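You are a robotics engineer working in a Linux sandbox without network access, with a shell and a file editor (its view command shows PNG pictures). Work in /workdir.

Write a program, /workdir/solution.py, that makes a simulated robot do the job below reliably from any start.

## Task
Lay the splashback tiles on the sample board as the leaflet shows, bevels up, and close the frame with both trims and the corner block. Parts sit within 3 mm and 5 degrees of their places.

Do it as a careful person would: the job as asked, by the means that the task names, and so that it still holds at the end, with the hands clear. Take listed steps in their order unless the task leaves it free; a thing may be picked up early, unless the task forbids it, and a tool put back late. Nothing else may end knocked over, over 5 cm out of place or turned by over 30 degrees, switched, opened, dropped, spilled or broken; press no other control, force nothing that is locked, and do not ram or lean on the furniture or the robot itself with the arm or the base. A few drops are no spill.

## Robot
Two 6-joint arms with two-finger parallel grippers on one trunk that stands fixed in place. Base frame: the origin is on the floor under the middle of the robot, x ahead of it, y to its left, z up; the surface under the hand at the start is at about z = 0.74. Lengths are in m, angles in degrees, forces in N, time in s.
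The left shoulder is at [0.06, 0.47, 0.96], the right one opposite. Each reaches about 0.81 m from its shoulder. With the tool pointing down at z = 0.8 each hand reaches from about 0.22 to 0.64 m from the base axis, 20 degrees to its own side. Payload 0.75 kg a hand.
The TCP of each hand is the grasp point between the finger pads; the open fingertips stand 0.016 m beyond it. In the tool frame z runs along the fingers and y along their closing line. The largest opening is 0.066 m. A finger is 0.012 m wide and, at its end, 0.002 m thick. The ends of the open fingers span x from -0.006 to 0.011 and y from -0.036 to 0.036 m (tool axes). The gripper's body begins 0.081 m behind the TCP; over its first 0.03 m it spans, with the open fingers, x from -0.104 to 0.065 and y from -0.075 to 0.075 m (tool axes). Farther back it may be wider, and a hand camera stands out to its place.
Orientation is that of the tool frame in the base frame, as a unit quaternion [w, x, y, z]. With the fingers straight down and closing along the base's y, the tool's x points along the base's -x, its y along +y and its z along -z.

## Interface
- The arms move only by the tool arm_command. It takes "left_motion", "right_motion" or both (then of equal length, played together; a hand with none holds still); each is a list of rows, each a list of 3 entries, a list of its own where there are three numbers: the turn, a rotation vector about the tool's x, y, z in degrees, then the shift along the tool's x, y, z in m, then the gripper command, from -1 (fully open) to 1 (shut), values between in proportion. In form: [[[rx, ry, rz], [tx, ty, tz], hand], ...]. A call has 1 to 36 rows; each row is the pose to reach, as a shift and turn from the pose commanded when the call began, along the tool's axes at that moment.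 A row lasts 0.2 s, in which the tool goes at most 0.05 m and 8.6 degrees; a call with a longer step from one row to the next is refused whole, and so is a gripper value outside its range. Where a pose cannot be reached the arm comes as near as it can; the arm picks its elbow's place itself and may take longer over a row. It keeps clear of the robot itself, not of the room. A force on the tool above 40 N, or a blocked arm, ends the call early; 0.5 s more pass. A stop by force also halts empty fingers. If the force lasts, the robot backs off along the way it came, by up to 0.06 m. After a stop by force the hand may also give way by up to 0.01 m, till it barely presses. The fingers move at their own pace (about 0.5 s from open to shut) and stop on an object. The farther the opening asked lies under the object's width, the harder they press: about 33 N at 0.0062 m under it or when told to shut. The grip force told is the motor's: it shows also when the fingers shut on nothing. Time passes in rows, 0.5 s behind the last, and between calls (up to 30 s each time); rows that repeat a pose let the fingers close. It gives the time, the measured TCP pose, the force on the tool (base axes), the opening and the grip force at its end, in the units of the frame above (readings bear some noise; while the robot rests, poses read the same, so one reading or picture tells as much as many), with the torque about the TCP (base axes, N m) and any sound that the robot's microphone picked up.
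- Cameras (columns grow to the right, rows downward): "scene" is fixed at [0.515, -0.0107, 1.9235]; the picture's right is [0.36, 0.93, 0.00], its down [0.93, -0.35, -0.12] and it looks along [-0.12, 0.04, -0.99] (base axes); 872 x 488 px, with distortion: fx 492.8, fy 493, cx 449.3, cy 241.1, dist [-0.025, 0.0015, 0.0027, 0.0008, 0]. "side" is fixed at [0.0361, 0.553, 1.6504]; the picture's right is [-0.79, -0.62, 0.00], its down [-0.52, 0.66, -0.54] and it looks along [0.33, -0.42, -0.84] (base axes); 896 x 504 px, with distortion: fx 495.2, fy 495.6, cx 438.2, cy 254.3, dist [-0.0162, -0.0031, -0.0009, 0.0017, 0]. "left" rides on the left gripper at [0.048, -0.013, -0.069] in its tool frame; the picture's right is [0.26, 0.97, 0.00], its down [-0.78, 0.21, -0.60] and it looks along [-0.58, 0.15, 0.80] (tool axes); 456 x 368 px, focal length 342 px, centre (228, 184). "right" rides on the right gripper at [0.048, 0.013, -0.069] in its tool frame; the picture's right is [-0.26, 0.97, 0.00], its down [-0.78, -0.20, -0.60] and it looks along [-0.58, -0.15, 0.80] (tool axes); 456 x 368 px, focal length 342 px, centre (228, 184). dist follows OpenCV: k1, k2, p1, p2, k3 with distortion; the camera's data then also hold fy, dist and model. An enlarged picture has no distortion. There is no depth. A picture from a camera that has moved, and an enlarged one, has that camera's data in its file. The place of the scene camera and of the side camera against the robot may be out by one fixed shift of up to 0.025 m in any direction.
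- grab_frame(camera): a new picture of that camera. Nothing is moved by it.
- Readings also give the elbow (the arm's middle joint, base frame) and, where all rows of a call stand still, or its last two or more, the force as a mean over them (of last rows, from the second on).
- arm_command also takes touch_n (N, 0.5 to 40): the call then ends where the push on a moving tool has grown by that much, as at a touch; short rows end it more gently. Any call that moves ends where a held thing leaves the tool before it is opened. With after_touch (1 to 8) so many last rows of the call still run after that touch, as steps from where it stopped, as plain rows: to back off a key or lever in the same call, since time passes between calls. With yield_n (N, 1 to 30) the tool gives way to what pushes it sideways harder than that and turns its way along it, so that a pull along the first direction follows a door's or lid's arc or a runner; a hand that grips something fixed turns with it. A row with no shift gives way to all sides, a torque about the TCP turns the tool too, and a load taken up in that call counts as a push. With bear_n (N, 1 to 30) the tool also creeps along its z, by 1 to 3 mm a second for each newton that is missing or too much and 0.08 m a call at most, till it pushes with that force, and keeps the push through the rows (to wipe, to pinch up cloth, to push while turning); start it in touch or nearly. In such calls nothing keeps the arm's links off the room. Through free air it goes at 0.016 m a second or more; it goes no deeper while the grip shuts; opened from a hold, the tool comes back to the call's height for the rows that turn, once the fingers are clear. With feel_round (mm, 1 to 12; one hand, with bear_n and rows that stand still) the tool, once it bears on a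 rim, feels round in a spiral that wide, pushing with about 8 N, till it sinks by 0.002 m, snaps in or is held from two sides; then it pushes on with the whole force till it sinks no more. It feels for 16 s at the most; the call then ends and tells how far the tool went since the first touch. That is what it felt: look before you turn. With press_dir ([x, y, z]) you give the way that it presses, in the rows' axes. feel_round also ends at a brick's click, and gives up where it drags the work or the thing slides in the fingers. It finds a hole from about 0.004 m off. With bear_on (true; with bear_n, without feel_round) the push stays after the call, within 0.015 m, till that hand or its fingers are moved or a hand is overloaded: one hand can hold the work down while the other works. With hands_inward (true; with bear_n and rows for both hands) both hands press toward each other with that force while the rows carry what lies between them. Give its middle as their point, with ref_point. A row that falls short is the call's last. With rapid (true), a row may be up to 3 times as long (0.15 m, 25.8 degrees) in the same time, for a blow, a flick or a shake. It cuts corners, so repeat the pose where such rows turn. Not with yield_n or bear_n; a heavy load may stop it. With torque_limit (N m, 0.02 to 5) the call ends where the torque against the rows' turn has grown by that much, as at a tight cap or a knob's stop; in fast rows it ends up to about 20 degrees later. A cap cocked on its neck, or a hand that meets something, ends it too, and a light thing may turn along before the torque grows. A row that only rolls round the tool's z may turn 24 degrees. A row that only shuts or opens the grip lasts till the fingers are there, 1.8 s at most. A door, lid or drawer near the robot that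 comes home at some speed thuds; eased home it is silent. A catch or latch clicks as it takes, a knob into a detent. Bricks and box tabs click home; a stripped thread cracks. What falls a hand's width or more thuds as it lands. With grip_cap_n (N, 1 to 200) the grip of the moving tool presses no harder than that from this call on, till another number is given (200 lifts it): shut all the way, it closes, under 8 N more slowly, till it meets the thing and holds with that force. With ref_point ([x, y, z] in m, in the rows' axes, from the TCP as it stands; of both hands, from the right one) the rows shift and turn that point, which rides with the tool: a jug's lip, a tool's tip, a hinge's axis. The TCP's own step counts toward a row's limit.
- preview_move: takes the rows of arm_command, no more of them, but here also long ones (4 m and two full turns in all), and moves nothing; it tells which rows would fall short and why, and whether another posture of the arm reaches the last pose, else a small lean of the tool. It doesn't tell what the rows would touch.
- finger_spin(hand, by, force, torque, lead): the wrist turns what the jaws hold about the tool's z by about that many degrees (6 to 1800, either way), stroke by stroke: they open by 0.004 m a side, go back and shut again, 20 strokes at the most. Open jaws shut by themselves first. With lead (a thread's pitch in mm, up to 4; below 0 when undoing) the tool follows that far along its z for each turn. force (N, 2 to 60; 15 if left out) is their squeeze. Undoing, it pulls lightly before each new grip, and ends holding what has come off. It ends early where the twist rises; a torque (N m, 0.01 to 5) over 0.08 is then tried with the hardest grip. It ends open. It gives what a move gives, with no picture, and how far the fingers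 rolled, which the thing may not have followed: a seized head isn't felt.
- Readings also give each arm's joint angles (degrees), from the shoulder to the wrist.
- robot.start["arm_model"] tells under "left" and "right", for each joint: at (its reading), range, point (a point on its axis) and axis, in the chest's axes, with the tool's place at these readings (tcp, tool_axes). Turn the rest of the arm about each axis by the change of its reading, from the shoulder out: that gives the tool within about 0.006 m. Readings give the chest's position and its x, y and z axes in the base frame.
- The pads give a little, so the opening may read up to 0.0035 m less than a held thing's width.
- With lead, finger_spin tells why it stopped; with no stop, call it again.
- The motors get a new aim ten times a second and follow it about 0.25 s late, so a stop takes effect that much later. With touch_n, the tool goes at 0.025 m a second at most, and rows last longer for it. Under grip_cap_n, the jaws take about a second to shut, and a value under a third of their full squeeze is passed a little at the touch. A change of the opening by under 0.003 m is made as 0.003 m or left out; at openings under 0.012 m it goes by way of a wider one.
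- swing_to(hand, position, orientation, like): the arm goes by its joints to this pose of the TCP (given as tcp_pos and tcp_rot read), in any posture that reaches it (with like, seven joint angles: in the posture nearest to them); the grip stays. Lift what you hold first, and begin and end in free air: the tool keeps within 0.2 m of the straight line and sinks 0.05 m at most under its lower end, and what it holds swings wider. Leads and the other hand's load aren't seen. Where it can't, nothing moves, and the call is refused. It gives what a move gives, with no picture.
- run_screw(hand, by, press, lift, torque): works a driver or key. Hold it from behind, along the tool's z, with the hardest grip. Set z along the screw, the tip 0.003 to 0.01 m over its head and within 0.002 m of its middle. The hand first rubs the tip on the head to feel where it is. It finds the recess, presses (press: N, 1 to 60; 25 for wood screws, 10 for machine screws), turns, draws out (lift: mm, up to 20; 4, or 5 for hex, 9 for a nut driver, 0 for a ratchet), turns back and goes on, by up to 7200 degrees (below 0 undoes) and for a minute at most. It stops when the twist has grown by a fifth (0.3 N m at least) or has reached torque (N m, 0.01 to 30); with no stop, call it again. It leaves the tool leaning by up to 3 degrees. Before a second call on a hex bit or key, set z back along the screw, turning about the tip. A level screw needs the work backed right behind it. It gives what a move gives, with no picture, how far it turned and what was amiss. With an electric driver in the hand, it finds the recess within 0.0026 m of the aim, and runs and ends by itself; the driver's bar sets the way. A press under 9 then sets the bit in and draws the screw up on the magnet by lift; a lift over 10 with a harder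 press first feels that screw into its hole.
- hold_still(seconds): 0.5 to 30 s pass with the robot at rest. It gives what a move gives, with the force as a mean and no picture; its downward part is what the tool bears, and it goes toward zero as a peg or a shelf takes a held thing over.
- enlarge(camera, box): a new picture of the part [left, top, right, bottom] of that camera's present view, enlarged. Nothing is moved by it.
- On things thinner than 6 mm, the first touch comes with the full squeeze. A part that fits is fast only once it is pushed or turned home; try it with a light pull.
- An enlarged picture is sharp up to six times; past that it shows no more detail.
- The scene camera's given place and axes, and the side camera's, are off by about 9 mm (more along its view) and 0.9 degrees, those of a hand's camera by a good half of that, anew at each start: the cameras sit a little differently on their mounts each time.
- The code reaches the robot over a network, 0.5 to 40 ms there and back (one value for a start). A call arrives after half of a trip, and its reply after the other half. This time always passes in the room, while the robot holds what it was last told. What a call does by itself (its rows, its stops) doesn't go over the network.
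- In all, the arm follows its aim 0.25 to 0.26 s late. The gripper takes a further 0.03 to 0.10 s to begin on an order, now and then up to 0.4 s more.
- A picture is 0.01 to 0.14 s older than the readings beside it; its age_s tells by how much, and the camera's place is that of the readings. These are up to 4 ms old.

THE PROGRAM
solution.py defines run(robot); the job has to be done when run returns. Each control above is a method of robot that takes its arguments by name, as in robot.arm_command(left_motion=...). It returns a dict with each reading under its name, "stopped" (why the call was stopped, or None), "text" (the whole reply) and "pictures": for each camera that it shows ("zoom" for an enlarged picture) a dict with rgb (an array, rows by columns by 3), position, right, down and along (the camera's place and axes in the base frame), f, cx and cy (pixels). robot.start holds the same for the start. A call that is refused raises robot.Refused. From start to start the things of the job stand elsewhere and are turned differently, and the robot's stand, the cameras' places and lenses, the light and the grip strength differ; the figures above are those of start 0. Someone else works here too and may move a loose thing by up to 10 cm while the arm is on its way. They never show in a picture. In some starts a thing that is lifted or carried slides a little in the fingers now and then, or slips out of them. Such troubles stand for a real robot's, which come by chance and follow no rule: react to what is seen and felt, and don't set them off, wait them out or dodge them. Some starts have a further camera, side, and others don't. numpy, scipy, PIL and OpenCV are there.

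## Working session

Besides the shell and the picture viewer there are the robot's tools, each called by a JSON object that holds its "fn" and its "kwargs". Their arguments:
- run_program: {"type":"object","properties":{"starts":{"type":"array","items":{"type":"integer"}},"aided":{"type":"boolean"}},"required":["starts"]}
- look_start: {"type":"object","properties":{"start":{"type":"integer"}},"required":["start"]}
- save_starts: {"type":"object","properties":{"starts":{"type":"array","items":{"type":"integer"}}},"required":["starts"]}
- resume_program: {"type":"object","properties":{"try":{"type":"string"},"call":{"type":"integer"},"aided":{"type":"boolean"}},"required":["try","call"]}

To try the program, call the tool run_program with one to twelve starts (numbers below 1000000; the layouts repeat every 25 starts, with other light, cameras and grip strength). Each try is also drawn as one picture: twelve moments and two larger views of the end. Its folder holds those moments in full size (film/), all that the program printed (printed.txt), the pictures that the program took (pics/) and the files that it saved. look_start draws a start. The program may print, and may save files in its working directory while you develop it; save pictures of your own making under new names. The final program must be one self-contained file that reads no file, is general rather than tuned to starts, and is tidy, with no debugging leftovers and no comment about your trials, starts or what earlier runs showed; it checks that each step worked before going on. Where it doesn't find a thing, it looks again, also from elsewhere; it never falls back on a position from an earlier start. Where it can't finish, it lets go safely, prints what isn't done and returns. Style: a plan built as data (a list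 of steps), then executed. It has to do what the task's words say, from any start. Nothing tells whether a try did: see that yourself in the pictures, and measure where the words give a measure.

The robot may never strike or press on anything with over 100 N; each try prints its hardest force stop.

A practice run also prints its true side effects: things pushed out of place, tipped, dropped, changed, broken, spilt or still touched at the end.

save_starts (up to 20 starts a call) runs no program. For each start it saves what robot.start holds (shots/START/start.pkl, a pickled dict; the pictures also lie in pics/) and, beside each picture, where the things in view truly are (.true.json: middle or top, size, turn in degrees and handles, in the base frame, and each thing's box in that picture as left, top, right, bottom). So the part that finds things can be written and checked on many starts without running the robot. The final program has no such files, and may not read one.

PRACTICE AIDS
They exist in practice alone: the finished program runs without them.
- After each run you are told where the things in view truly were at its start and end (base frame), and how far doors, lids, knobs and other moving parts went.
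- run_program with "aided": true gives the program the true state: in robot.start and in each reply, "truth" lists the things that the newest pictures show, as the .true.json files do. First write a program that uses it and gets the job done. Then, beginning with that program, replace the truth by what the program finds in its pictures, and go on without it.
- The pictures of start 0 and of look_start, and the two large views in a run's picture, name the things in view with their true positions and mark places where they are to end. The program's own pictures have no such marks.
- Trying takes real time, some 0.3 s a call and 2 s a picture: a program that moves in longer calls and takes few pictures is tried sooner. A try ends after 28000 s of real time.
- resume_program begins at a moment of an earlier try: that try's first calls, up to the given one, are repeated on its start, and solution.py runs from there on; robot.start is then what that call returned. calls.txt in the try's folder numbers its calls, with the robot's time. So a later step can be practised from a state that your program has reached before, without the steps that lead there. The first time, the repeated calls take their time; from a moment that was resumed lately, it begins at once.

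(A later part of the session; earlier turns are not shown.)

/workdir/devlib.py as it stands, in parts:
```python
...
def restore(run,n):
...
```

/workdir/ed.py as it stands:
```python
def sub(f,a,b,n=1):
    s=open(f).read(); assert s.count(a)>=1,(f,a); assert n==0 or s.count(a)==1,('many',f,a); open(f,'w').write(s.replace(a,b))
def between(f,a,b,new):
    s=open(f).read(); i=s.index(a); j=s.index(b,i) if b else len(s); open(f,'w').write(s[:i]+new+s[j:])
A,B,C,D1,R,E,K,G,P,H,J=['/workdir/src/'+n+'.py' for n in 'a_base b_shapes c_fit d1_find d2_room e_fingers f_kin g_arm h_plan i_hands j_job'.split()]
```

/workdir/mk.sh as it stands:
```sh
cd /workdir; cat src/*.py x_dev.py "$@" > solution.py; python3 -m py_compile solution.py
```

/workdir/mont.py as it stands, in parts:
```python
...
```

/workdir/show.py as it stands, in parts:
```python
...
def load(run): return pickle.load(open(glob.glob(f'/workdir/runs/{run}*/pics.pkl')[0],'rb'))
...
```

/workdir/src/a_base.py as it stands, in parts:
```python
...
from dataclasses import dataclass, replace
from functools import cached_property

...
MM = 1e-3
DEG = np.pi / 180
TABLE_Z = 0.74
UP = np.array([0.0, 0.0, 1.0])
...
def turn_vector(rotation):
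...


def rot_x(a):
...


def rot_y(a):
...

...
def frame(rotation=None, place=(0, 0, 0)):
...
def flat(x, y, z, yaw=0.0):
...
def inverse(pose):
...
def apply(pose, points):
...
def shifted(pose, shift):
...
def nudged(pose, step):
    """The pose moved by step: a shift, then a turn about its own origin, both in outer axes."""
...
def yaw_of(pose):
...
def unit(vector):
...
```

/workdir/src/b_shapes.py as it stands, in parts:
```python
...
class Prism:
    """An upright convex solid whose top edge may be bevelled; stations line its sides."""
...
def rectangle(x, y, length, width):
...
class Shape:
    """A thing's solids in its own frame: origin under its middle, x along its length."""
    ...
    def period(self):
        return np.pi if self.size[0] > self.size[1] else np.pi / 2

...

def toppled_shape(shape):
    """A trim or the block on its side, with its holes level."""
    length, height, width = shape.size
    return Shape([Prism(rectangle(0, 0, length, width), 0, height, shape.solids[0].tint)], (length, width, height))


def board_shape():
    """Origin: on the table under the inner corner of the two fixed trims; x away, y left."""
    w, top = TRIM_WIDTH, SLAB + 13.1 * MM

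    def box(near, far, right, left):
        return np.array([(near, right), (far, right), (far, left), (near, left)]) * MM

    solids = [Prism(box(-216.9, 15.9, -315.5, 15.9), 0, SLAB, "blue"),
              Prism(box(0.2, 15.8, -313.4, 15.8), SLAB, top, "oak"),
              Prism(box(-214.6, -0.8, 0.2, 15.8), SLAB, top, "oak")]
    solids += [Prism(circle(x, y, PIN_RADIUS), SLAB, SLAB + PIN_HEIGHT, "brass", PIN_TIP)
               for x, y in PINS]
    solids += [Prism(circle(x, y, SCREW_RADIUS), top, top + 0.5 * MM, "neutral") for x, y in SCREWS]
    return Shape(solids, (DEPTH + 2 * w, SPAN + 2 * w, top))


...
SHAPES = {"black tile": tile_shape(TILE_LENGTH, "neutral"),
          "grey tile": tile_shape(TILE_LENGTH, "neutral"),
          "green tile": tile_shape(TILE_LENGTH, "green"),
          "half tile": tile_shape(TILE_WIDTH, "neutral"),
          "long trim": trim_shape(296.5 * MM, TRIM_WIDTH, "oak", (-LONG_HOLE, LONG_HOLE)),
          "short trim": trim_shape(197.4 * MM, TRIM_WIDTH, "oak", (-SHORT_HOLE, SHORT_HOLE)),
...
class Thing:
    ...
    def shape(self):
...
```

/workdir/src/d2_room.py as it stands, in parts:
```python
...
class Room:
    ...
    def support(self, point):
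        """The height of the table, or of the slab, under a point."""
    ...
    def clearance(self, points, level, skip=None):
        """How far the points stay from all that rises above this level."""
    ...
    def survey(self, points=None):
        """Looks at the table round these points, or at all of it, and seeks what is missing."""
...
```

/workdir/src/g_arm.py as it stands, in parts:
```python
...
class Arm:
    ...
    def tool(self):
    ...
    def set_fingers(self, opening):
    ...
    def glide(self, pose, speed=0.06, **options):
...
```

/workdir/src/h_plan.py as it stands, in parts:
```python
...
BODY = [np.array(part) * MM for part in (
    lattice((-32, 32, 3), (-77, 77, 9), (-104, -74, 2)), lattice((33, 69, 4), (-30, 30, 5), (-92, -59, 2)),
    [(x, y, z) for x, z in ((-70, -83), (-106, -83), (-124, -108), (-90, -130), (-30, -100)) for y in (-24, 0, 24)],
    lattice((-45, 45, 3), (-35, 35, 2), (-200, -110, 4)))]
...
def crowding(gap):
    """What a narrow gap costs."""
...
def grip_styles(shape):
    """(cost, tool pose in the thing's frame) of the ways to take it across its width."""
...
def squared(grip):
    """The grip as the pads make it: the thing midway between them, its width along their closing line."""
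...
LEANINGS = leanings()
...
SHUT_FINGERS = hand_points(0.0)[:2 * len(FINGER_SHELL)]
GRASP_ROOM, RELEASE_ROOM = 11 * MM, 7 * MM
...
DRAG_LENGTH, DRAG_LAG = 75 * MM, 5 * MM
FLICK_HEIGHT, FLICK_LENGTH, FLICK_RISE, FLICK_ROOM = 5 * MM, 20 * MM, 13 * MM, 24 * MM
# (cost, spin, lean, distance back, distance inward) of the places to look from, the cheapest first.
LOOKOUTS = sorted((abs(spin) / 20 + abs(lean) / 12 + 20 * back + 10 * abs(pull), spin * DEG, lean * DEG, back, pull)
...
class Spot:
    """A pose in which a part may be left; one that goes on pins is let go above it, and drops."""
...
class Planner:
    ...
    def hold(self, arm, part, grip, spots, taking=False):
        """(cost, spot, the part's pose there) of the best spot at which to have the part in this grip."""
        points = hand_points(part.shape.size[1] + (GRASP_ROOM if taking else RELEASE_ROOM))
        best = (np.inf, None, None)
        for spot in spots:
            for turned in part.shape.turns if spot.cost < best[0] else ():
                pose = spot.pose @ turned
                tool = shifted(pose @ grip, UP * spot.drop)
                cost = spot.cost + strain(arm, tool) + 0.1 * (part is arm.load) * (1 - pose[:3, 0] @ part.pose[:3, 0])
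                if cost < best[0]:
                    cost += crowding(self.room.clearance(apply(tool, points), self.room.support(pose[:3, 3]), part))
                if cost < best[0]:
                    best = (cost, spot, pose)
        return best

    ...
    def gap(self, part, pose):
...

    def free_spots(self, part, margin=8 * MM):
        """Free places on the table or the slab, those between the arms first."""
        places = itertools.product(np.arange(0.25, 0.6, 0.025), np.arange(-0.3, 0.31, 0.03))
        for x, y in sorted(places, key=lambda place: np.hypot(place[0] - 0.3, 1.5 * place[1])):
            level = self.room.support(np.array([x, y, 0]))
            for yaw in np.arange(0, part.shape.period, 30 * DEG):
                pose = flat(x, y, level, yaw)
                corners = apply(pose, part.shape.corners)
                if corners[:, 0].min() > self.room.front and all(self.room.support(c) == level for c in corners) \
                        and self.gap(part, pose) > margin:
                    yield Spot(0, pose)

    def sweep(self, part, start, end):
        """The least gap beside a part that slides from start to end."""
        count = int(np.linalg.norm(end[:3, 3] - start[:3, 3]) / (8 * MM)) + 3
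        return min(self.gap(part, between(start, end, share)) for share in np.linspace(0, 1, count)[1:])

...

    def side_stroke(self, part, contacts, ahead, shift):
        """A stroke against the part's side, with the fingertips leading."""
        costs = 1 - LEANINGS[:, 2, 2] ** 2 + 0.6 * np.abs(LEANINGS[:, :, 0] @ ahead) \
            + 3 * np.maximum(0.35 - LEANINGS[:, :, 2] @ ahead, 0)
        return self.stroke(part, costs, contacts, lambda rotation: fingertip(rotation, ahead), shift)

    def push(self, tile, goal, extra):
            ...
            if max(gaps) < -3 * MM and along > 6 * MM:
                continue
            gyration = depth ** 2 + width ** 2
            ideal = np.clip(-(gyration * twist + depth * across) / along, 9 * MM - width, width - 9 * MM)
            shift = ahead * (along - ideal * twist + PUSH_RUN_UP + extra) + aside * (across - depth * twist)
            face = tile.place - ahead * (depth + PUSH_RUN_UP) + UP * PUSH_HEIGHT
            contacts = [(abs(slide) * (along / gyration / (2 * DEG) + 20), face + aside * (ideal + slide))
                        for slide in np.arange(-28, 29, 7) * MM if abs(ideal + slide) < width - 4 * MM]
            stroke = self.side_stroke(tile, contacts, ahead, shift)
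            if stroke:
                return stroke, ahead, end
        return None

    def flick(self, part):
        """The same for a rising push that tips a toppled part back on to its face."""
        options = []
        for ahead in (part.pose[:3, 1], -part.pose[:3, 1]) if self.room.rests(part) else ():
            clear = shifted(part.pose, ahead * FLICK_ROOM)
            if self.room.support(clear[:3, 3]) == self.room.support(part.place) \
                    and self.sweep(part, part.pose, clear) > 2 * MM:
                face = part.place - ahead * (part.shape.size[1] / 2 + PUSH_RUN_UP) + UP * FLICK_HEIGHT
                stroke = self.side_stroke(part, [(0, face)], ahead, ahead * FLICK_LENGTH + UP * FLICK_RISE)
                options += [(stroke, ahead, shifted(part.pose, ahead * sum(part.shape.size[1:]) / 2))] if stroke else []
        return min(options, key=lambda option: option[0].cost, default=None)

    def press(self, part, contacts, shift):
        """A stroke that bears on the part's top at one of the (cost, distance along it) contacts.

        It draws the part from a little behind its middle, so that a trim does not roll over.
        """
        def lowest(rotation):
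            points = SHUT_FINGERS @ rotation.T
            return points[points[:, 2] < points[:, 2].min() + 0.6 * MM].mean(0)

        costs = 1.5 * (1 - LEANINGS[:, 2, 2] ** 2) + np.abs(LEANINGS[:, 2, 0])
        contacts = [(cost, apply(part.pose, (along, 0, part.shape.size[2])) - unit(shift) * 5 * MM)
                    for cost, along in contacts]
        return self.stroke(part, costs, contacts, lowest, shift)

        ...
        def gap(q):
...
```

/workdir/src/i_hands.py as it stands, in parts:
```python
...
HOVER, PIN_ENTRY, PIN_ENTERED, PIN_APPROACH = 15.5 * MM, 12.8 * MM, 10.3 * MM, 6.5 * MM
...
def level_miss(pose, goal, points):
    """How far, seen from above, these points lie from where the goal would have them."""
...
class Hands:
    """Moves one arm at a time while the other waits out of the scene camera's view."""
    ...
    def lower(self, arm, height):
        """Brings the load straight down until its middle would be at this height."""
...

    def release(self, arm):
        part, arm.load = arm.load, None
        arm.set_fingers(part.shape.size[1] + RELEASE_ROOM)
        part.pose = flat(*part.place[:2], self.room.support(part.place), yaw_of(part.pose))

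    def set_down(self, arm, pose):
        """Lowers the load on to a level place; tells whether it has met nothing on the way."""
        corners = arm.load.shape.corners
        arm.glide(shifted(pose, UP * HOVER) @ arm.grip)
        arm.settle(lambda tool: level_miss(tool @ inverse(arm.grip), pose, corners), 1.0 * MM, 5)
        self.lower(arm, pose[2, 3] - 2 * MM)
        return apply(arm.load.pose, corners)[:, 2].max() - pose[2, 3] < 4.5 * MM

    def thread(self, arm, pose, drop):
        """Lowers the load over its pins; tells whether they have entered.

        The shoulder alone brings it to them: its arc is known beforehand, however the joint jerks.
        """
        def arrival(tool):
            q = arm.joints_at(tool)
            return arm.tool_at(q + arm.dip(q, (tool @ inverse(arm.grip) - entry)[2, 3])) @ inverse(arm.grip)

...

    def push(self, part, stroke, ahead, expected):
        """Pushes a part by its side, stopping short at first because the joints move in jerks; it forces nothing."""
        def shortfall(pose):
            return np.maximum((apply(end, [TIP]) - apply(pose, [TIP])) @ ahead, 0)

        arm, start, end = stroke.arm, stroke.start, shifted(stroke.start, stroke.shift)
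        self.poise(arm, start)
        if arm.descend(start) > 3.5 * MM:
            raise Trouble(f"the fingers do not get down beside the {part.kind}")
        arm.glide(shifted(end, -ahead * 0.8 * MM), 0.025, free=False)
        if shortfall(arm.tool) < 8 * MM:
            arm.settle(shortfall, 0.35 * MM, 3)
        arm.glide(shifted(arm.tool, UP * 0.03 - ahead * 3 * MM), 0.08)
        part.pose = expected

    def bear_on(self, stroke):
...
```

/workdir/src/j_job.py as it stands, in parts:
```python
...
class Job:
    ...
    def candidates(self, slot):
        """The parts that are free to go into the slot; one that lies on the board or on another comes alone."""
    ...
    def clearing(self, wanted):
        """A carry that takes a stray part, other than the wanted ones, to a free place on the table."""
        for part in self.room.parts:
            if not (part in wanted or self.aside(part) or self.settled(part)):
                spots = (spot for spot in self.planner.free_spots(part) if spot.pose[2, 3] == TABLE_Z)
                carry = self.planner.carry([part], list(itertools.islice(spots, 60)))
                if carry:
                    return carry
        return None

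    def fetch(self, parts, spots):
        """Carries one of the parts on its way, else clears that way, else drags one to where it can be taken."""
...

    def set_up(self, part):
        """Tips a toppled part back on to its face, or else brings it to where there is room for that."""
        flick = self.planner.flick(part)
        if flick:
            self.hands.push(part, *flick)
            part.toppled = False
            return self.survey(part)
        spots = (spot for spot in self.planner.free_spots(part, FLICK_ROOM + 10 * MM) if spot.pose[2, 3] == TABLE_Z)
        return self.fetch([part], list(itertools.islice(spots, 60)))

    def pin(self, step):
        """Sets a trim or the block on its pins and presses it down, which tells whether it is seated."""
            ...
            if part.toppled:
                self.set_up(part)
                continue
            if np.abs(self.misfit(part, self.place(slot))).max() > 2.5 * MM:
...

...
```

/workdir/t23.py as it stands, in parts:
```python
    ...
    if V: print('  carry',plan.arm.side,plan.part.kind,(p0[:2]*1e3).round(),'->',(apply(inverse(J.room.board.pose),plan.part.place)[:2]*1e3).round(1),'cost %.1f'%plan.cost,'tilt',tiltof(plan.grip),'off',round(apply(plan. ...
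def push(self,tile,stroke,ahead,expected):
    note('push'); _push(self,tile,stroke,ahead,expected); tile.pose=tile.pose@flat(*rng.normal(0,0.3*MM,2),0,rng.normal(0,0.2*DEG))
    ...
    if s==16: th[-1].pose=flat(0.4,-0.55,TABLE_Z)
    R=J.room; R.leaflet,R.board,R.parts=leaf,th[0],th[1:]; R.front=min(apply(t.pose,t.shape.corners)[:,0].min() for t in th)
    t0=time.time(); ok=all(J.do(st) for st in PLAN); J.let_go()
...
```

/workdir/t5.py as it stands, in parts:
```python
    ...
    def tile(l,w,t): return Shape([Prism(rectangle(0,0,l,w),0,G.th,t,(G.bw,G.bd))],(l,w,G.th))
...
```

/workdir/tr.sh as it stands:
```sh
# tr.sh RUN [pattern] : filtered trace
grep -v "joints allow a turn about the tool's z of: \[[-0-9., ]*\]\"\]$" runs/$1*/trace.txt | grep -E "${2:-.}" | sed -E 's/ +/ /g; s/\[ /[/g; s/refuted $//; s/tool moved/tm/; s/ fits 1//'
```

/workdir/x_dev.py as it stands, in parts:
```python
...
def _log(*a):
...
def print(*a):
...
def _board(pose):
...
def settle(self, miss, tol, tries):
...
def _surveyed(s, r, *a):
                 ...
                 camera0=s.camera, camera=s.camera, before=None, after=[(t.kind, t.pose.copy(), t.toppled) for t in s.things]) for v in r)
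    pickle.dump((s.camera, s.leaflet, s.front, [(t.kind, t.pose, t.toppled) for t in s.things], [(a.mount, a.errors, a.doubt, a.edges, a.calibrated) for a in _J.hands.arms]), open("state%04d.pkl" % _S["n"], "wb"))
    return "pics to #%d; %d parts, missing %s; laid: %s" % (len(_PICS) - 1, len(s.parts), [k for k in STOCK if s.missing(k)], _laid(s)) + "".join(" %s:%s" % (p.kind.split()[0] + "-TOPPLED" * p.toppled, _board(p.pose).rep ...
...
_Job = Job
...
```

View /workdir/v/a.jpg

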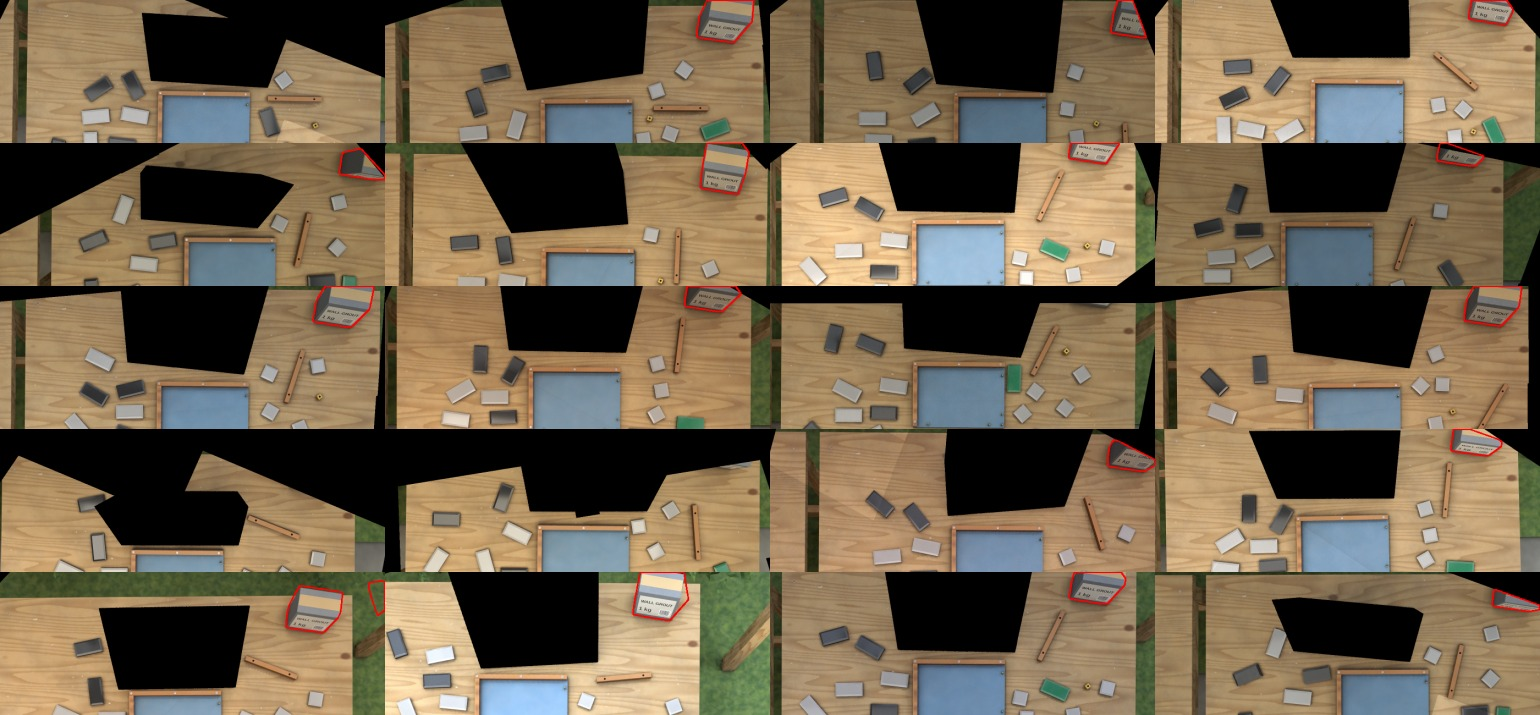

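```bash
cd /workdir && python3 - <<'EOF'
from ed import *
sub(B,"return np.pi if self.size[0] > self.size[1] else np.pi / 2","return np.pi / 2 if self.size[0] == self.size[1] else np.pi")
between(B,'def toppled_shape(','def board_shape(','''def toppled_shape(shape):
    """A part on its side: a trim with its holes across it, the block with its hole along it."""
    length, width, height = shape.size
    size = (height, width, length) if length == width else (length, height, width)
    return Shape([Prism(rectangle(0, 0, *size[:2]), 0, size[2], shape.solids[0].tint)], size)


''')
sub(P,"FLICK_HEIGHT, FLICK_LENGTH, FLICK_RISE, FLICK_ROOM = 5 * MM, 20 * MM, 13 * MM, 24 * MM\n",
'''# The turns that take a toppled part well past its balance, so that it falls on to its face when let go.
TIPPING = {"corner block": rot_y(68 * DEG), "long trim": rot_x(51 * DEG), "short trim": rot_x(51 * DEG)}
''')
between(P,'    def free_spots(','    def sweep(','''    def free_spots(self, part, near=(0.3, 0), margin=8 * MM):
        """Free places on the table or the slab, the nearest first."""
        places = itertools.product(np.arange(0.25, 0.6, 0.025), np.arange(-0.3, 0.31, 0.03))
        for x, y in sorted(places, key=lambda place: np.hypot(*np.subtract(place, near[:2]) * (1, 1.5))):
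            level = self.room.support(np.array([x, y, 0]))
            for yaw in np.arange(0, part.shape.period, 30 * DEG):
                pose = flat(x, y, level, yaw)
                corners = apply(pose, part.shape.corners)
                if corners[:, 0].min() > self.room.front and all(self.room.support(c) == level for c in corners) \\
                        and self.gap(part, pose) > margin:
                    yield Spot(0, pose)

    def table_spots(self, part, **options):
        spots = (spot for spot in self.free_spots(part, **options) if spot.pose[2, 3] == TABLE_Z)
        return list(itertools.islice(spots, 60))

    def tipped_spots(self, part):
        """Spots in which a toppled part stands on an edge, about to fall on to its face."""
        tips = [frame(rotation, UP * -(part.shape.corners @ rotation[2]).min())
                for rotation in (TIPPING[part.kind], TIPPING[part.kind].T)]
        return [Spot(0, spot.pose @ tip)
                for spot in self.table_spots(part, near=part.place + (0.03, 0, 0), margin=25 * MM) for tip in tips]

''')
between(P,'    def side_stroke(','    def push(','')
sub(P,'''            stroke = self.side_stroke(tile, contacts, ahead, shift)
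''','''            costs = 1 - LEANINGS[:, 2, 2] ** 2 + 0.6 * np.abs(LEANINGS[:, :, 0] @ ahead) \\
                + 3 * np.maximum(0.35 - LEANINGS[:, :, 2] @ ahead, 0)
            stroke = self.stroke(tile, costs, contacts, partial(fingertip, direction=ahead), shift)
''')
sub(A,"from functools import cached_property","from functools import cached_property, partial")
between(P,'    def flick(','    def press(','')
between(H,'    def release(','    def thread(','''    def release(self, arm):
        """Opens the fingers; a toppled part that is let go on its edge falls on to its face as they draw back."""
        part, arm.load = arm.load, None
        arm.set_fingers(part.shape.size[1] + RELEASE_ROOM)
        middle = apply(part.pose, part.shape.solids[0].middle)
        if part.toppled and part.pose[2, 2] < 0.8:
            arm.glide(arm.tool @ flat(0, 0, -25 * MM), 0.03)
            part.toppled = False
        part.pose = flat(*middle[:2], self.room.support(middle), yaw_of(part.pose))

    def set_down(self, arm, pose):
        """Lowers the load on to a level place; tells whether it has met nothing on the way."""
        corners = arm.load.shape.corners
        arm.glide(shifted(pose, UP * HOVER) @ arm.grip)
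        arm.settle(lambda tool: level_miss(tool @ inverse(arm.grip), pose, corners), 1.0 * MM, 5)
        self.lower(arm, pose[2, 3] - 2 * MM)
        return apply(arm.load.pose - pose, corners)[:, 2].max() < 4.5 * MM

''')
sub(H,"    def push(self, part, stroke, ahead, expected):\n        \"\"\"Pushes a part by","    def push(self, tile, stroke, ahead, expected):\n        \"\"\"Pushes a tile by")
sub(H,"beside the {part.kind}\")\n        arm.glide(shifted(end","beside the {tile.kind}\")\n        arm.glide(shifted(end")
sub(H,"        part.pose = expected\n","        tile.pose = expected\n")
between(J,'    def set_up(','    def pin(','')
sub(J,"                self.set_up(part)\n","                self.fetch([part], self.planner.tipped_spots(part))\n")
sub(J,'''                spots = (spot for spot in self.planner.free_spots(part) if spot.pose[2, 3] == TABLE_Z)
                carry = self.planner.carry([part], list(itertools.islice(spots, 60)))
''','''                carry = self.planner.carry([part], self.planner.table_spots(part))
''')
sub('t23.py',"R.front=min(","R.clutter=[Prism(apply(R.board.pose@flat(0.265,-0.635,0,-8*DEG),np.c_[rectangle(0,0,0.09,0.135),np.zeros(4)])[:,:2],0,0.9,'neutral')]; R.front=min(")
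EOF
cat > t43.py <<'EOF'
from show import *
import time
for run,n in (('027_start103',73),('027_start104',72),('027_start104',102),('027_start107',67),('026_start37',111)):
    J=restore(run,n); p=[p for p in J.room.parts if p.toppled][0]; p.pose=p.pose@flat(0,0,0,90*DEG); t=time.time()
    def show(p):
        t=time.time(); sp=J.planner.tipped_spots(p); c=J.planner.carry([p],sp)
        if not c: print(run,p.kind,len(sp),None); return
        cost,spot,pose=J.planner.hold(c.arm,p,squared(c.grip),c.spots); T=pose@c.grip
        print(run,p.kind,p.place,len(sp),len(c.spots),c.arm.side,'cost %.1f'%c.cost,'take tilt %.0f put tilt %.0f'%(np.degrees(np.arccos(-c.grip[2,2])),np.degrees(np.arccos(-T[2,2]))),pose[:3,3],'body %.1f'%((apply(T,np.vstack(BODY))[:,2].min()-TABLE_Z)/MM),'%.0f s'%(time.time()-t))
    show(p)
    J.room.parts=[q for q in J.room.parts if 'trim' in q.kind]
    for q in J.room.parts: q.toppled=True; show(q)
EOF
python3 t43.py
```

```text
027_start103 corner block [ 0.47 -0.32  0.74] 120 120 right cost 0.6 take tilt 22 put tilt 46 [ 0.58 -0.24  0.75] body 14.0 7 s
027_start103 long trim [ 0.38 -0.05  0.74] 120 120 right cost 0.1 take tilt 0 put tilt 51 [ 0.35 -0.27  0.75] body 5.9 12 s
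027_start103 short trim [ 0.71 -0.4   0.74] 120 120 right cost 2.7 take tilt 12 put tilt 52 [ 0.45 -0.27  0.75] body 1.6 12 s
027_start104 corner block [ 0.36 -0.3   0.74] 120 120 right cost 0.7 take tilt 22 put tilt 46 [ 0.33 -0.3   0.75] body -0.6 7 s
027_start104 long trim [ 0.34 -0.11  0.74] 120 120 right cost 0.2 take tilt 0 put tilt 51 [0.35 0.06 0.75] body 5.9 11 s
027_start104 short trim [ 0.61 -0.41  0.74] 120 120 right cost 1.0 take tilt 12 put tilt 52 [0.45 0.15 0.75] body 1.6 10 s
027_start104 corner block [ 0.27 -0.29  0.74] 120 120 right cost 0.6 take tilt 22 put tilt 46 [ 0.33 -0.3   0.75] body -0.6 7 s
027_start104 long trim [ 0.34 -0.11  0.74] 120 120 right cost 0.2 take tilt 0 put tilt 51 [0.35 0.06 0.75] body 5.9 12 s
027_start104 short trim [ 0.61 -0.41  0.74] 120 120 right cost 1.1 take tilt 12 put tilt 52 [0.45 0.15 0.75] body 1.6 10 s
027_start107 corner block [ 0.44 -0.16  0.74] 120 120 right cost 0.4 take tilt 22 put tilt 46 [ 0.35 -0.21  0.75] body -0.6 7 s
027_start107 long trim [0.34 0.05 0.74] 120 120 left cost 0.1 take tilt 0 put tilt 51 [0.35 0.3  0.75] body 5.9 12 s
027_start107 short trim [ 0.61 -0.23  0.74] 120 120 right cost 0.2 take tilt 12 put tilt 52 [ 0.55 -0.24  0.75] body 1.6 10 sTraceback (most recent call last):
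  File "/workdir/t43.py", line 4, in <module>
    J=restore(run,n); p=[p for p in J.room.parts if p.toppled][0]; p.pose=p.pose@flat(0,0,0,90*DEG); t=time.time()
                        ~~~~~~~~~~~~~~~~~~~~~~~~~~~~~~~~~~~~~~^^^
IndexError: list index out of range
```

```bash
cd /workdir && python3 - <<'EOF'
from devlib import *
for kind in ('half tile','short trim'):
    print(kind,sorted({(round(float(np.degrees(np.arccos(-g[2,2])))*np.sign(g[0,2]+1e-9)),round(float(apply(g,np.vstack(BODY))[:,2].min()/MM))) for c,g in grip_styles(SHAPES[kind])}))
EOF
```

```text
half tile [(-35, 23), (-30, 35), (-22, 54), (-12, 77), (0, 76), (12, 62), (22, 48), (30, 36), (37, 25), (43, 15)]
short trim [(-35, 25), (-35, 28), (-31, 37), (-30, 40), (-23, 56), (-22, 59), (-13, 79), (-12, 81), (0, 81), (6, 78), (12, 67), (13, 64), (22, 53), (23, 50), (30, 41), (31, 38), (37, 27), (37, 30), (43, 17), (43, 20)]
```

```bash
cd /workdir && python3 - <<'EOF'
from ed import *
sub(P,'''                    cost += crowding(self.room.clearance(apply(tool, points), self.room.support(pose[:3, 3]), part))
''','''                    placed, level = apply(tool, points), self.room.support(pose[:3, 3])
                    body_height = placed[len(SHUT_FINGERS):, 2].min() - level
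                    cost += crowding(min(self.room.clearance(placed, level, part), body_height / 3))
''')
sub(P,'rot_x(51 * DEG)','rot_x(50 * DEG)',0)
sub('t43.py',",('026_start37',111)","")
sub('x_dev.py','''[(a.mount, a.errors, a.doubt, a.edges, a.calibrated) for a in _J.hands.arms]), open''','''[(a.mount, a.errors, a.doubt, a.edges, a.calibrated) for a in _J.hands.arms]), open''')
EOF
python3 t43.py | cut -c1-150
cat > x_drop3.py <<'EOF'
# dev: frame parts only; first topples each on purpose (by the tipping spots), so that it has to be righted
PLAN = [PLAN[0], *PLAN[-4:-1]]
_MAXTROUBLES = 10
_pin0, _DONE = _Job.pin, set()
def pin(self, step):
    slot, = step.slots
    if slot.kind not in _DONE:
        _DONE.add(slot.kind)
        part, = self.candidates(slot)
        tips = [frame(r, UP * -(part.shape.corners @ r[2]).min()) for r in ((rot_y(70 * DEG), rot_y(-70 * DEG)) if "block" in slot.kind else (rot_x(53 * DEG), rot_x(-53 * DEG)))]
        spots = [Spot(0, s.pose @ t) for s in self.planner.table_spots(part, near=part.place, margin=25 * MM) for t in tips]
        _DROP["on"] = True
        try: self.fetch([part], spots)
        except Trouble as t: _log("EXP topple failed", t)
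        _DROP["on"] = False
        self.survey()
    return _pin0(self, step)
_Job.pin = pin
_DROP = {"on": False}
_release0 = Hands.release
def release(self, arm):
    if not (_DROP["on"] and arm.load.pose[2, 2] < 0.8): return _release0(self, arm)
    part = arm.load
    arm.glide(nudged(shifted(arm.tool, UP * 5 * MM), np.r_[0, 0, 0, unit(turn_vector(arm.tool[:3, :3] @ (flat(0, 0, 0, yaw_of(part.pose)) @ arm.grip)[:3, :3].T)) * 5 * DEG * ("trim" in part.kind)]))
    part.toppled = False; _release0(self, arm); arm.glide(arm.tool @ flat(0, 0, -25 * MM), 0.03); _log("DROP", part.kind, _board(part.pose))
Hands.release = release
EOF
bash mk.sh x_drop3.py
```

```text
027_start103 corner block [ 0.47 -0.32  0.74] 120 120 right cost 0.6 take tilt 22 put tilt 46 [ 0.58 -0.24  0.75] body 14.0 7 s
027_start103 long trim [ 0.38 -0.05  0.74] 120 120 right cost 0.4 take tilt 0 put tilt 50 [ 0.35 -0.27  0.75] body 8.0 13 s
027_start103 short trim [ 0.71 -0.4   0.74] 120 120 right cost 5.0 take tilt 12 put tilt 51 [ 0.45 -0.27  0.75] body 3.6 13 s
027_start104 corner block [ 0.36 -0.3   0.74] 120 120 right cost 0.8 take tilt 30 put tilt 38 [0.33 0.12 0.75] body 28.1 7 s
027_start104 long trim [ 0.34 -0.11  0.74] 120 120 right cost 0.5 take tilt 0 put tilt 50 [0.35 0.03 0.75] body 8.0 12 s
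027_start104 short trim [ 0.61 -0.41  0.74] 120 120 right cost 2.8 take tilt 0 put tilt 50 [0.45 0.15 0.75] body 8.0 11 s
027_start104 corner block [ 0.27 -0.29  0.74] 120 120 right cost 0.8 take tilt 30 put tilt 38 [0.33 0.12 0.75] body 28.1 7 s
027_start104 long trim [ 0.34 -0.11  0.74] 120 120 right cost 0.5 take tilt 0 put tilt 50 [0.35 0.03 0.75] body 8.0 12 s
027_start104 short trim [ 0.61 -0.41  0.74] 120 120 right cost 2.8 take tilt 0 put tilt 50 [0.45 0.15 0.75] body 8.0 12 s
027_start107 corner block [ 0.44 -0.16  0.74] 120 120 right cost 0.6 take tilt 30 put tilt 38 [ 0.35 -0.21  0.75] body 20.2 8 s
027_start107 long trim [0.34 0.05 0.74] 120 120 left cost 0.4 take tilt 0 put tilt 50 [0.35 0.3  0.75] body 8.0 15 s
027_start107 short trim [ 0.61 -0.23  0.74] 120 120 right cost 1.1 take tilt 0 put tilt 50 [ 0.5  -0.24  0.75] body 8.0 12 s
```

```bash
cd /workdir && sed -i 's/53 \* DEG/50 * DEG/g; s/UP \* 5 \* MM/UP * (14 if "trim" in part.kind else 2) * MM/; s/\* 5 \* DEG \*/* 9 * DEG */' x_drop3.py && bash mk.sh x_drop3.py
```

```text
(no output)
```

{"fn": "run_program", "kwargs": {"starts": [103,104,107]}}

```text
start 103: the program ran to its end; ended at 411 s after 266 calls; force stops 0; side effects: none; picture: runs/028_start103/film.png
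truly, at the start (base frame, m): black tile middle [0.384, 0.435, 0.745], turned 125.0 degrees; black tile middle [0.73, 0.39, 0.745], turned -86.0 degrees; black tile middle [0.406, -0.299, 0.745], turned -143.0 degrees; grey half tile middle [0.396, -0.506, 0.745], turned -25.0 degrees; grey tile middle [0.396, 0.285, 0.745], turned -84.0 degrees; grey tile middle [0.497, 0.199, 0.745], turned -60.0 degrees; grey half tile middle [0.596, -0.344, 0.745], turned 11.0 degrees; black tile middle [0.68, 0.244, 0.745], turned -38.0 degrees; green tile middle [0.5, -0.547, 0.745], turned 25.0 degrees; black tile middle [0.617, 0.401, 0.745], turned 115.0 degrees; grey half tile middle [0.481, -0.405, 0.745], turned 97.0 degrees; grey tile middle [0.501, 0.339, 0.745], turned -100.0 degrees; grey tile middle [0.497, 0.438, 0.745], turned 2.0 degrees; grey half tile middle [0.58, -0.436, 0.745], turned 50.0 degrees; short oak trim middle [0.719, -0.406, 0.747], turned 50.0 degrees; long oak trim middle [0.387, -0.058, 0.747], turned -85.0 degrees
truly, at the end (base frame, m): black tile middle [0.384, 0.435, 0.745], turned 125.0 degrees; black tile middle [0.73, 0.39, 0.745], turned -86.0 degrees; black tile middle [0.406, -0.299, 0.745], turned -143.0 degrees; grey half tile middle [0.396, -0.506, 0.745], turned -25.0 degrees; grey tile middle [0.396, 0.285, 0.745], turned -84.0 degrees; grey tile middle [0.497, 0.199, 0.745], turned -60.0 degrees; grey half tile middle [0.596, -0.344, 0.745], turned 11.0 degrees; black tile middle [0.68, 0.244, 0.745], turned -38.0 degrees; green tile middle [0.5, -0.547, 0.745], turned 25.0 degrees; black tile middle [0.617, 0.401, 0.745], turned 115.0 degrees; grey half tile middle [0.481, -0.405, 0.745], turned 97.0 degrees; grey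 tile middle [0.501, 0.339, 0.745], turned -100.0 degrees; grey tile middle [0.497, 0.438, 0.745], turned 2.0 degrees; grey half tile middle [0.58, -0.436, 0.745], turned 50.0 degrees; short oak trim middle [0.565, -0.207, 0.759], turned 0.0 degrees; long oak trim middle [0.458, -0.05, 0.759], turned -90.0 degrees
[411 s, call 266] Not done: the black tile in row 1, place 1; the black tile in row 1, place 2; the black tile in row 1, place 3; the half tile in row 2, place 1; the grey tile in row 2, place 2; the grey tile in row 2, place 3; the half tile in row 2, place 4; the black tile in row 3, place 1; the green tile in row 3, place 2; the black tile in row 3, place 3; the half tile in row 4, place 1; the grey tile in row 4, place 2; the grey tile in row 4, place 3; the half tile in row 4, place 4.
cpu 74 s

start 104: the program ran to its end; ended at 296 s after 201 calls; force stops 0; side effects: none; picture: runs/028_start104/film.png
truly, at the start (base frame, m): black tile middle [0.612, 0.344, 0.745], turned -67.0 degrees; black tile middle [0.414, 0.066, 0.745], turned 88.0 degrees; black tile middle [0.469, -0.488, 0.745], turned 94.0 degrees; grey half tile middle [0.392, -0.394, 0.745], turned 26.0 degrees; grey tile middle [0.401, 0.184, 0.745], turned 23.0 degrees; grey tile middle [0.727, 0.237, 0.745], turned 160.0 degrees; grey half tile middle [0.681, -0.333, 0.745], turned -116.0 degrees; black tile middle [0.612, 0.091, 0.745], turned -80.0 degrees; green tile middle [0.441, -0.586, 0.745], turned -5.0 degrees; black tile middle [0.424, 0.349, 0.745], turned -174.0 degrees; grey half tile middle [0.595, -0.544, 0.745], turned -133.0 degrees; grey tile middle [0.386, 0.273, 0.745], turned -175.0 degrees; grey tile middle [0.53, 0.161,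 0.745], turned -96.0 degrees; grey half tile middle [0.759, -0.549, 0.745], turned 14.0 degrees; short oak trim middle [0.622, -0.416, 0.747], turned -13.0 degrees; long oak trim middle [0.355, -0.112, 0.747], turned -93.0 degrees
truly, at the end (base frame, m): black tile middle [0.612, 0.344, 0.745], turned -67.0 degrees; black tile middle [0.414, 0.066, 0.745], turned 88.0 degrees; black tile middle [0.469, -0.488, 0.745], turned 94.0 degrees; grey half tile middle [0.392, -0.394, 0.745], turned 26.0 degrees; grey tile middle [0.401, 0.184, 0.745], turned 23.0 degrees; grey tile middle [0.727, 0.237, 0.745], turned 160.0 degrees; grey half tile middle [0.681, -0.333, 0.745], turned -116.0 degrees; black tile middle [0.612, 0.091, 0.745], turned -80.0 degrees; green tile middle [0.441, -0.586, 0.745], turned -5.0 degrees; black tile middle [0.424, 0.349, 0.745], turned -174.0 degrees; grey half tile middle [0.595, -0.544, 0.745], turned -133.0 degrees; grey tile middle [0.386, 0.273, 0.745], turned -175.0 degrees; grey tile middle [0.53, 0.161, 0.745], turned -96.0 degrees; grey half tile middle [0.759, -0.549, 0.745], turned 14.0 degrees; short oak trim middle [0.516, -0.307, 0.759], turned 0.0 degrees; long oak trim middle [0.407, -0.15, 0.759], turned -90.0 degrees
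[296 s, call 201] Not done: the black tile in row 1, place 1; the black tile in row 1, place 2; the black tile in row 1, place 3; the half tile in row 2, place 1; the grey tile in row 2, place 2; the grey tile in row 2, place 3; the half tile in row 2, place 4; the black tile in row 3, place 1; the green tile in row 3, place 2; the black tile in row 3, place 3; the half tile in row 4, place 1; the grey tile in row 4, place 2; the grey tile in row 4, place 3; the half tile in row 4, place 4.
cpu 58 s

start 107: the program ran to its end; ended at 331 s after 208 calls; force stops 0; side effects: none; picture: runs/028_start107/film.png
truly, at the start (base frame, m): black tile middle [0.407, 0.447, 0.745], turned -76.0 degrees; black tile middle [0.771, 0.378, 0.745], turned 162.0 degrees; black tile middle [0.496, -0.404, 0.745], turned -148.0 degrees; grey half tile middle [0.447, -0.212, 0.745], turned -71.0 degrees; grey tile middle [0.41, 0.306, 0.745], turned -95.0 degrees; grey tile middle [0.558, 0.434, 0.745], turned -85.0 degrees; grey half tile middle [0.729, -0.365, 0.745], turned -97.0 degrees; black tile middle [0.656, 0.335, 0.745], turned -88.0 degrees; green tile middle [0.383, -0.37, 0.745], turned 98.0 degrees; black tile middle [0.666, 0.481, 0.745], turned 104.0 degrees; grey half tile middle [0.402, -0.114, 0.745], turned -178.0 degrees; grey tile middle [0.49, 0.45, 0.745], turned -90.0 degrees; grey tile middle [0.56, 0.297, 0.745], turned -63.0 degrees; grey half tile middle [0.404, 0.005, 0.745], turned -176.0 degrees; short oak trim middle [0.608, -0.235, 0.747], turned 161.0 degrees; long oak trim middle [0.345, 0.052, 0.747], turned 91.0 degrees
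truly, at the end (base frame, m): black tile middle [0.407, 0.447, 0.745], turned -76.0 degrees; black tile middle [0.771, 0.378, 0.745], turned 162.0 degrees; black tile middle [0.496, -0.404, 0.745], turned -148.0 degrees; grey half tile middle [0.447, -0.212, 0.745], turned -71.0 degrees; grey tile middle [0.41, 0.306, 0.745], turned -95.0 degrees; grey tile middle [0.558, 0.434, 0.745], turned -85.0 degrees; grey half tile middle [0.729, -0.365, 0.745], turned -97.0 degrees; black tile middle [0.656, 0.335, 0.745], turned -88.0 degrees; green tile middle [0.383, -0.37, 0.745], turned 98.0 degrees; black tile middle [0.666, 0.481, 0.745], turned 104.0 degrees; grey half tile middle [0.402, -0.114, 0.745], turned -178.0 degrees; grey tile middle [0.49, 0.45, 0.745], turned -90.0 degrees; grey tile middle [0.56, 0.297, 0.745], turned -63.0 degrees; grey half tile middle [0.404, 0.005, 0.745], turned -176.0 degrees; short oak trim middle [0.565, -0.107, 0.759], turned 180.0 degrees; long oak trim middle [0.458, 0.051, 0.759], turned 90.0 degrees
[331 s, call 208] Not done: the black tile in row 1, place 1; the black tile in row 1, place 2; the black tile in row 1, place 3; the half tile in row 2, place 1; the grey tile in row 2, place 2; the grey tile in row 2, place 3; the half tile in row 2, place 4; the black tile in row 3, place 1; the green tile in row 3, place 2; the black tile in row 3, place 3; the half tile in row 4, place 1; the grey tile in row 4, place 2; the grey tile in row 4, place 3; the half tile in row 4, place 4.
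cpu 57 s
```

```bash
cd /workdir && python3 sm.py 028 | cut -c1-420; grep -h "EXP" runs/028*/trace.txt | cut -c1-120
```

```text
== runs/028_start103/trace.txt
   0 prepare :
  91 pin corner block on corner p: Cr30 DROP(-298.5 -350.6 -0.0 ) <corner-TOPPLED:b(-296 -350 -0 | 0 -0 -0)> <corner-TOPPLED:b(-295 -350 -0 | 0 -0 -1)> Cr22 Cr0 tT 14:-0.2,0.0 Br(0.3)
 222 pin long trim on near pins: Cr0 DROP(-287.4 -51.1 -0.0 ) Cr12 tT 15:0.3,-0.7 Br(0.6) Br(-0.7)
 306 pin short trim on right pins: Cr12 DROP(-287.7 9.3 -0.0 ) Cr30 tF tT 14:-0.5,-0.1 16:-0.2,-0.1 Br(0.2) Br(0.2) ![Not done: the black tile in row 1, place 1; the black tile in row 1, p]
== runs/028_start104/trace.txt
   0 prepare :
  86 pin corner block on corner p: Cr30 Cr22 tT 14:-0.1,-0.6 Br(0.4)
 173 pin long trim on near pins: 14:-0.0,-0.7/-1 Cr0 tT 15:-0.2,-0.4 Br(0.5) Br(0.4)
 228 pin short trim on right pins: Cr0 tT 16:0.2,-0.1 Br(0.3) Br(0.5) ![Not done: the black tile in row 1, place 1; the black tile in row 1, p]
== runs/028_start107/trace.txt
   0 prepare :
  86 pin corner block on corner p: Cr30 Cr0 tT 14:0.4,0.3 Br(0.4)
 162 pin long trim on near pins: Cl12 tT 15:0.2,0.1 Bl(0.3) Bl(-0.6)
 219 pin short trim on right pins: Cr0 DROP(-112.4 -505.1 -0.0 ) Cr12 tT 16:-0.1,-0.0 Br(0.4) Br(0.3) ![Not done: the black tile in row 1, place 1; the black tile in row 1, p]
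 116.7   55   EXP topple failed the corner block does not lie well in the fingers
 173.1   96   EXP topple failed no long trim can be reached
 227.9  146   EXP topple failed no short trim can be reached
 111.1   49   EXP topple failed the corner block has gone from under the hand
 162.3   87   EXP topple failed no long trim can be reached
```

```bash
cd /workdir && bash tr.sh 028_start104 | sed -n '/CARRY/,/EXP/p' | head -22 | cut -c1-230; echo; bash tr.sh 028_start107 | sed -n '/CARRY/,/CARRY.*tilt 0/p' | head -14 | cut -c1-230
```

```text
 85.9 45 CARRY right corner block [306.9 -288.9 740. ] cost 1.3 tilt 30 off 0 spots 114
 107.8 49 look#22 True share 0.97 of 157 tm [-0.2 -0.2 -0.1] [-0. 0. 0.] corner block [12. 16.] [12. 16.] vs guess [0.1 -0.1 -0. 0. 0. 0.8] b(-293.4 -288.6 -0.0 | 0.0 -0.0 75.0) slot[-86.4 17.2 -11.6] max 88.6 
 107.8 49 TAKE 
 109.0 51 settle x0 [0.1 -0. ] -> [0.1 -0. ]
 110.4 52 glide: miss [-0.7 -0.9 -1.1] rot [-0.1 0.2 0.1] F [1.5 -0.3 3. ]
 110.4 52 descend: miss [-0.7 -0.9 -1.1] rot [-0.1 0.2 0.1] F [1.5 -0.3 3. ]
 111.5 53 set_fingers: asked 6.5 width 15.7 force 19.2
 111.5 53 take: width 15.7 miss [-0.8 -0.9 -1.4] rot [-0.2 -0.2 -0.1] F [3.2 2.3 5.4]
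 111.5 53 PUT 
 116.7 54 follow: b(-274.7 120.5 44.6 | 0.7 -69.7 29.4) F [-2.7 -8.4 1.9]
 116.7 55 look#23 False fits 7 share 0.78 of 299 tm [0.1 0. -0. ] [-0. -0. -0.] corner block [0. 10.] [2. 16.] vs guess [0. 0. -0. 0. 0. -0.] b(-274.7 120.5 44.6 | 0.7 -69.7 29.4) 
 116.7 55 !! trouble in put the corner block does not lie well in the fingers
 116.7 55 !! trouble in carry the corner block does not lie well in the fingers
 116.7 55 EXP topple failed the corner block does not lie well in the fingers
 123.0 69 CARRY right corner block [291.4 101.9 740. ] cost 0.5 tilt 22 off 0 spots 4
 132.8 70 follow: b(-323.6 106.3 46.3 | 0.1 -52.1 30.0) F [-2.1 -8.4 1.9]
 132.8 71 look#36 True share 0.98 of 399 tm [-0.6 -0.2 -1.5] [-0.2 -0.1 -0. ] corner block [12. 16.] [12. 16.] vs guess [-0.2 -0.1 -0. 0. 0. 0.3] b(-307.5 102.2 0.0 | 0.0 -0.0 30.7) 
 132.8 71 TAKE 
 134.1 72 follow: b(-302.1 105.1 43.9 | 0.1 -51.6 30.7) F [-4.1 -11.5 0.8]
 134.1 73 settle x0 [-0.5 -0.7] -> [-0.5 -0.7]
 135.7 74 follow: b(-301.1 104.8 4.9 | -0.1 -52.0 30.7) F [-3. -10.1 3.2]
 135.7 74 glide: miss [0.5 -0.9 0.4] rot [-0.1 -0. -0.1] F [-3. -10.1 3.2]

 85.8 43 CARRY right corner block [352.4 -223.5 740. ] cost 1.3 tilt 30 off 0 spots 120
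 108.4 47 look#19 True2 share 0.93 of 312 tm [-0.1 -0.5 -0.4] [-0.2 0.1 0.2] corner block [11. 13.] [12. 16.] vs guess [-0.5 -0.2 -0. 0. -0. -0.2] b(-312.8 -421.3 -0.0 | 0.0 -0.0 -11.5) slot[-105.8 -115.5 -11.6] max 117.2 
 108.4 47 TAKE 
 111.1 49 !! trouble in take the corner block has gone from under the hand
 111.1 49 !! trouble in carry the corner block has gone from under the hand
 111.1 49 EXP topple failed the corner block has gone from under the hand
 117.1 60 survey: pics to #28; 17 parts, missing []; laid: 
 117.1 60 CARRY right corner block [385.7 -282.8 740. ] cost 0.1 tilt 0 off 0 spots 4
 168.4 98 CARRY left long trim [342.7 50.8 740. ] cost 0.2 tilt 12 off 0 spots 4
 174.2 100 look#44 True share 0.95 of 479 tm [-0. 0.4 0.2] [0.2 0. -0. ] long trim [132. 11.] [133. 11.] vs guess [0.3 -0.2 -0. 0. 0. -0.1] b(-319.2 -147.0 -0.0 | 0.0 0.0 -88.7) slot[-112.2 1.9 -11.6] max 115.5 
 174.2 100 TAKE 
 175.7 102 settle x0 [0.2 1.1] -> [0.2 1.1]
 177.1 103 glide: miss [2. -0. 0.5] rot [0. -0.5 0.2] F [0.6 0.3 1.9]
 177.1 103 descend: miss [2. -0. 0.5] rot [0. -0.5 0.2] F [0.6 0.3 1.9]
```

```bash
cd /workdir && python3 show.py 028_start104 23 23r; bash tr.sh 028_start103 "look#.*corner|CARRY.*corner" | cut -c1-200
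```

```text
 90.7 46 CARRY right corner block [488.7 -459.5 740. ] cost 1.1 tilt 30 off 0 spots 120
 118.4 51 look#22 True share 0.96 of 156 tm [-1.5 0.4 0.4] [-0.1 0. -0.1] corner block [11. 16.] [12. 16.] vs guess [0.2 0.1 0. -0. 0. -0.3] b(-165.4 -570.1 -0.0 | 0.0 0.0 -114.7) 
 128.4 57 look#23 True share 0.89 of 45 tm [1.1 -0.1 -0.4] [0.1 -0. 0. ] corner block [2. 13.] [3. 14.] vs guess [0.2 -0.1 -3.9 -0. 0.6 0. ] b(-305.7 -352.2 41.5 | -0.8 70.8 -0.4) slot[-98.7 -46.4 29.
 142.8 80 CARRY right corner block [359.9 -239.1 740. ] cost 0.6 tilt 22 off 0 spots 120
 157.1 82 look#37 True share 0.98 of 134 tm [-0.3 0.4 0.4] [-0. -0. 0.1] corner block [8. 10.] [8. 10.] vs guess [-0. -0.3 -0. 0. 0. 0.6] b(-295.9 -350.9 -0.0 | 0.0 -0.0 -0.4) slot[-88.9 -45.1 -11.6] 
 167.7 88 look#38 True share 0.83 of 363 tm [0.2 -0.6 -0.8] [-0.1 -0.2 -0.1] corner block [0. 8.] [0. 9.] vs guess [-0.2 -1. -0.8 -0.2 -0.2 -0. ] b(-82.1 -352.5 41.7 | -1.2 -67.5 91.8) 
 169.4 90 look#39 True share 0.81 of 427 tm [0.4 0.3 0.2] [0. -0.1 -0. ] corner block [0. 8.] [0. 8.] vs guess [0.2 0.3 0.2 -0.1 -0.1 0. ] b(-105.4 -379.7 45.6 | -0.9 -67.5 91.3) slot[101.6 -73.9 34. 
 183.0 98 CARRY right corner block [552. -278.6 740. ] cost 0.0 tilt 0 off 0 spots 4
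 188.7 100 look#41 True share 0.94 of 167 tm [-0.4 -0.2 0.4] [0. 0.1 0.1] corner block [12. 16.] [12. 16.] vs guess [0.6 -0.1 -0. 0. -0. 0.5] b(-103.0 -388.8 -0.0 | 0.0 -0.0 0.4) slot[104. -83. -11.6]
 195.6 106 look#42 True share 0.94 of 119 tm [0.3 0.2 -0.6] [-0. -0. 0.2] corner block [2. 15.] [3. 15.] vs guess [-0.3 0.4 0.2 -0. -0.3 0.4] b(-207.4 -303.8 39.7 | 0.3 -0.3 0.5) slot[-0.4 2. 28.1] ma
 196.6 108 look#43 True share 0.94 of 101 tm [-0.4 -0.2 -0. ] [0. -0. -0.] corner block [2. 15.] [3. 15.] vs guess [-0.4 -0.1 -0. -0.1 -0.2 0.1] b(-206.5 -306.6 29.5 | 0.1 -0.3 -0.3) slot[0.5 -0.8 17.
 200.9 113 look#44 True share 0.97 of 91 tm [0.1 -0.3 -0.1] [-0. -0. -0.] corner block [2. 15.] [2. 15.] vs guess [0.5 -0.5 -0.6 -0.2 -0.5 0. ] b(-206.7 -306.8 13.3 | -0.3 -0.6 -0.3) slot[0.3 -1. 1.7]
```

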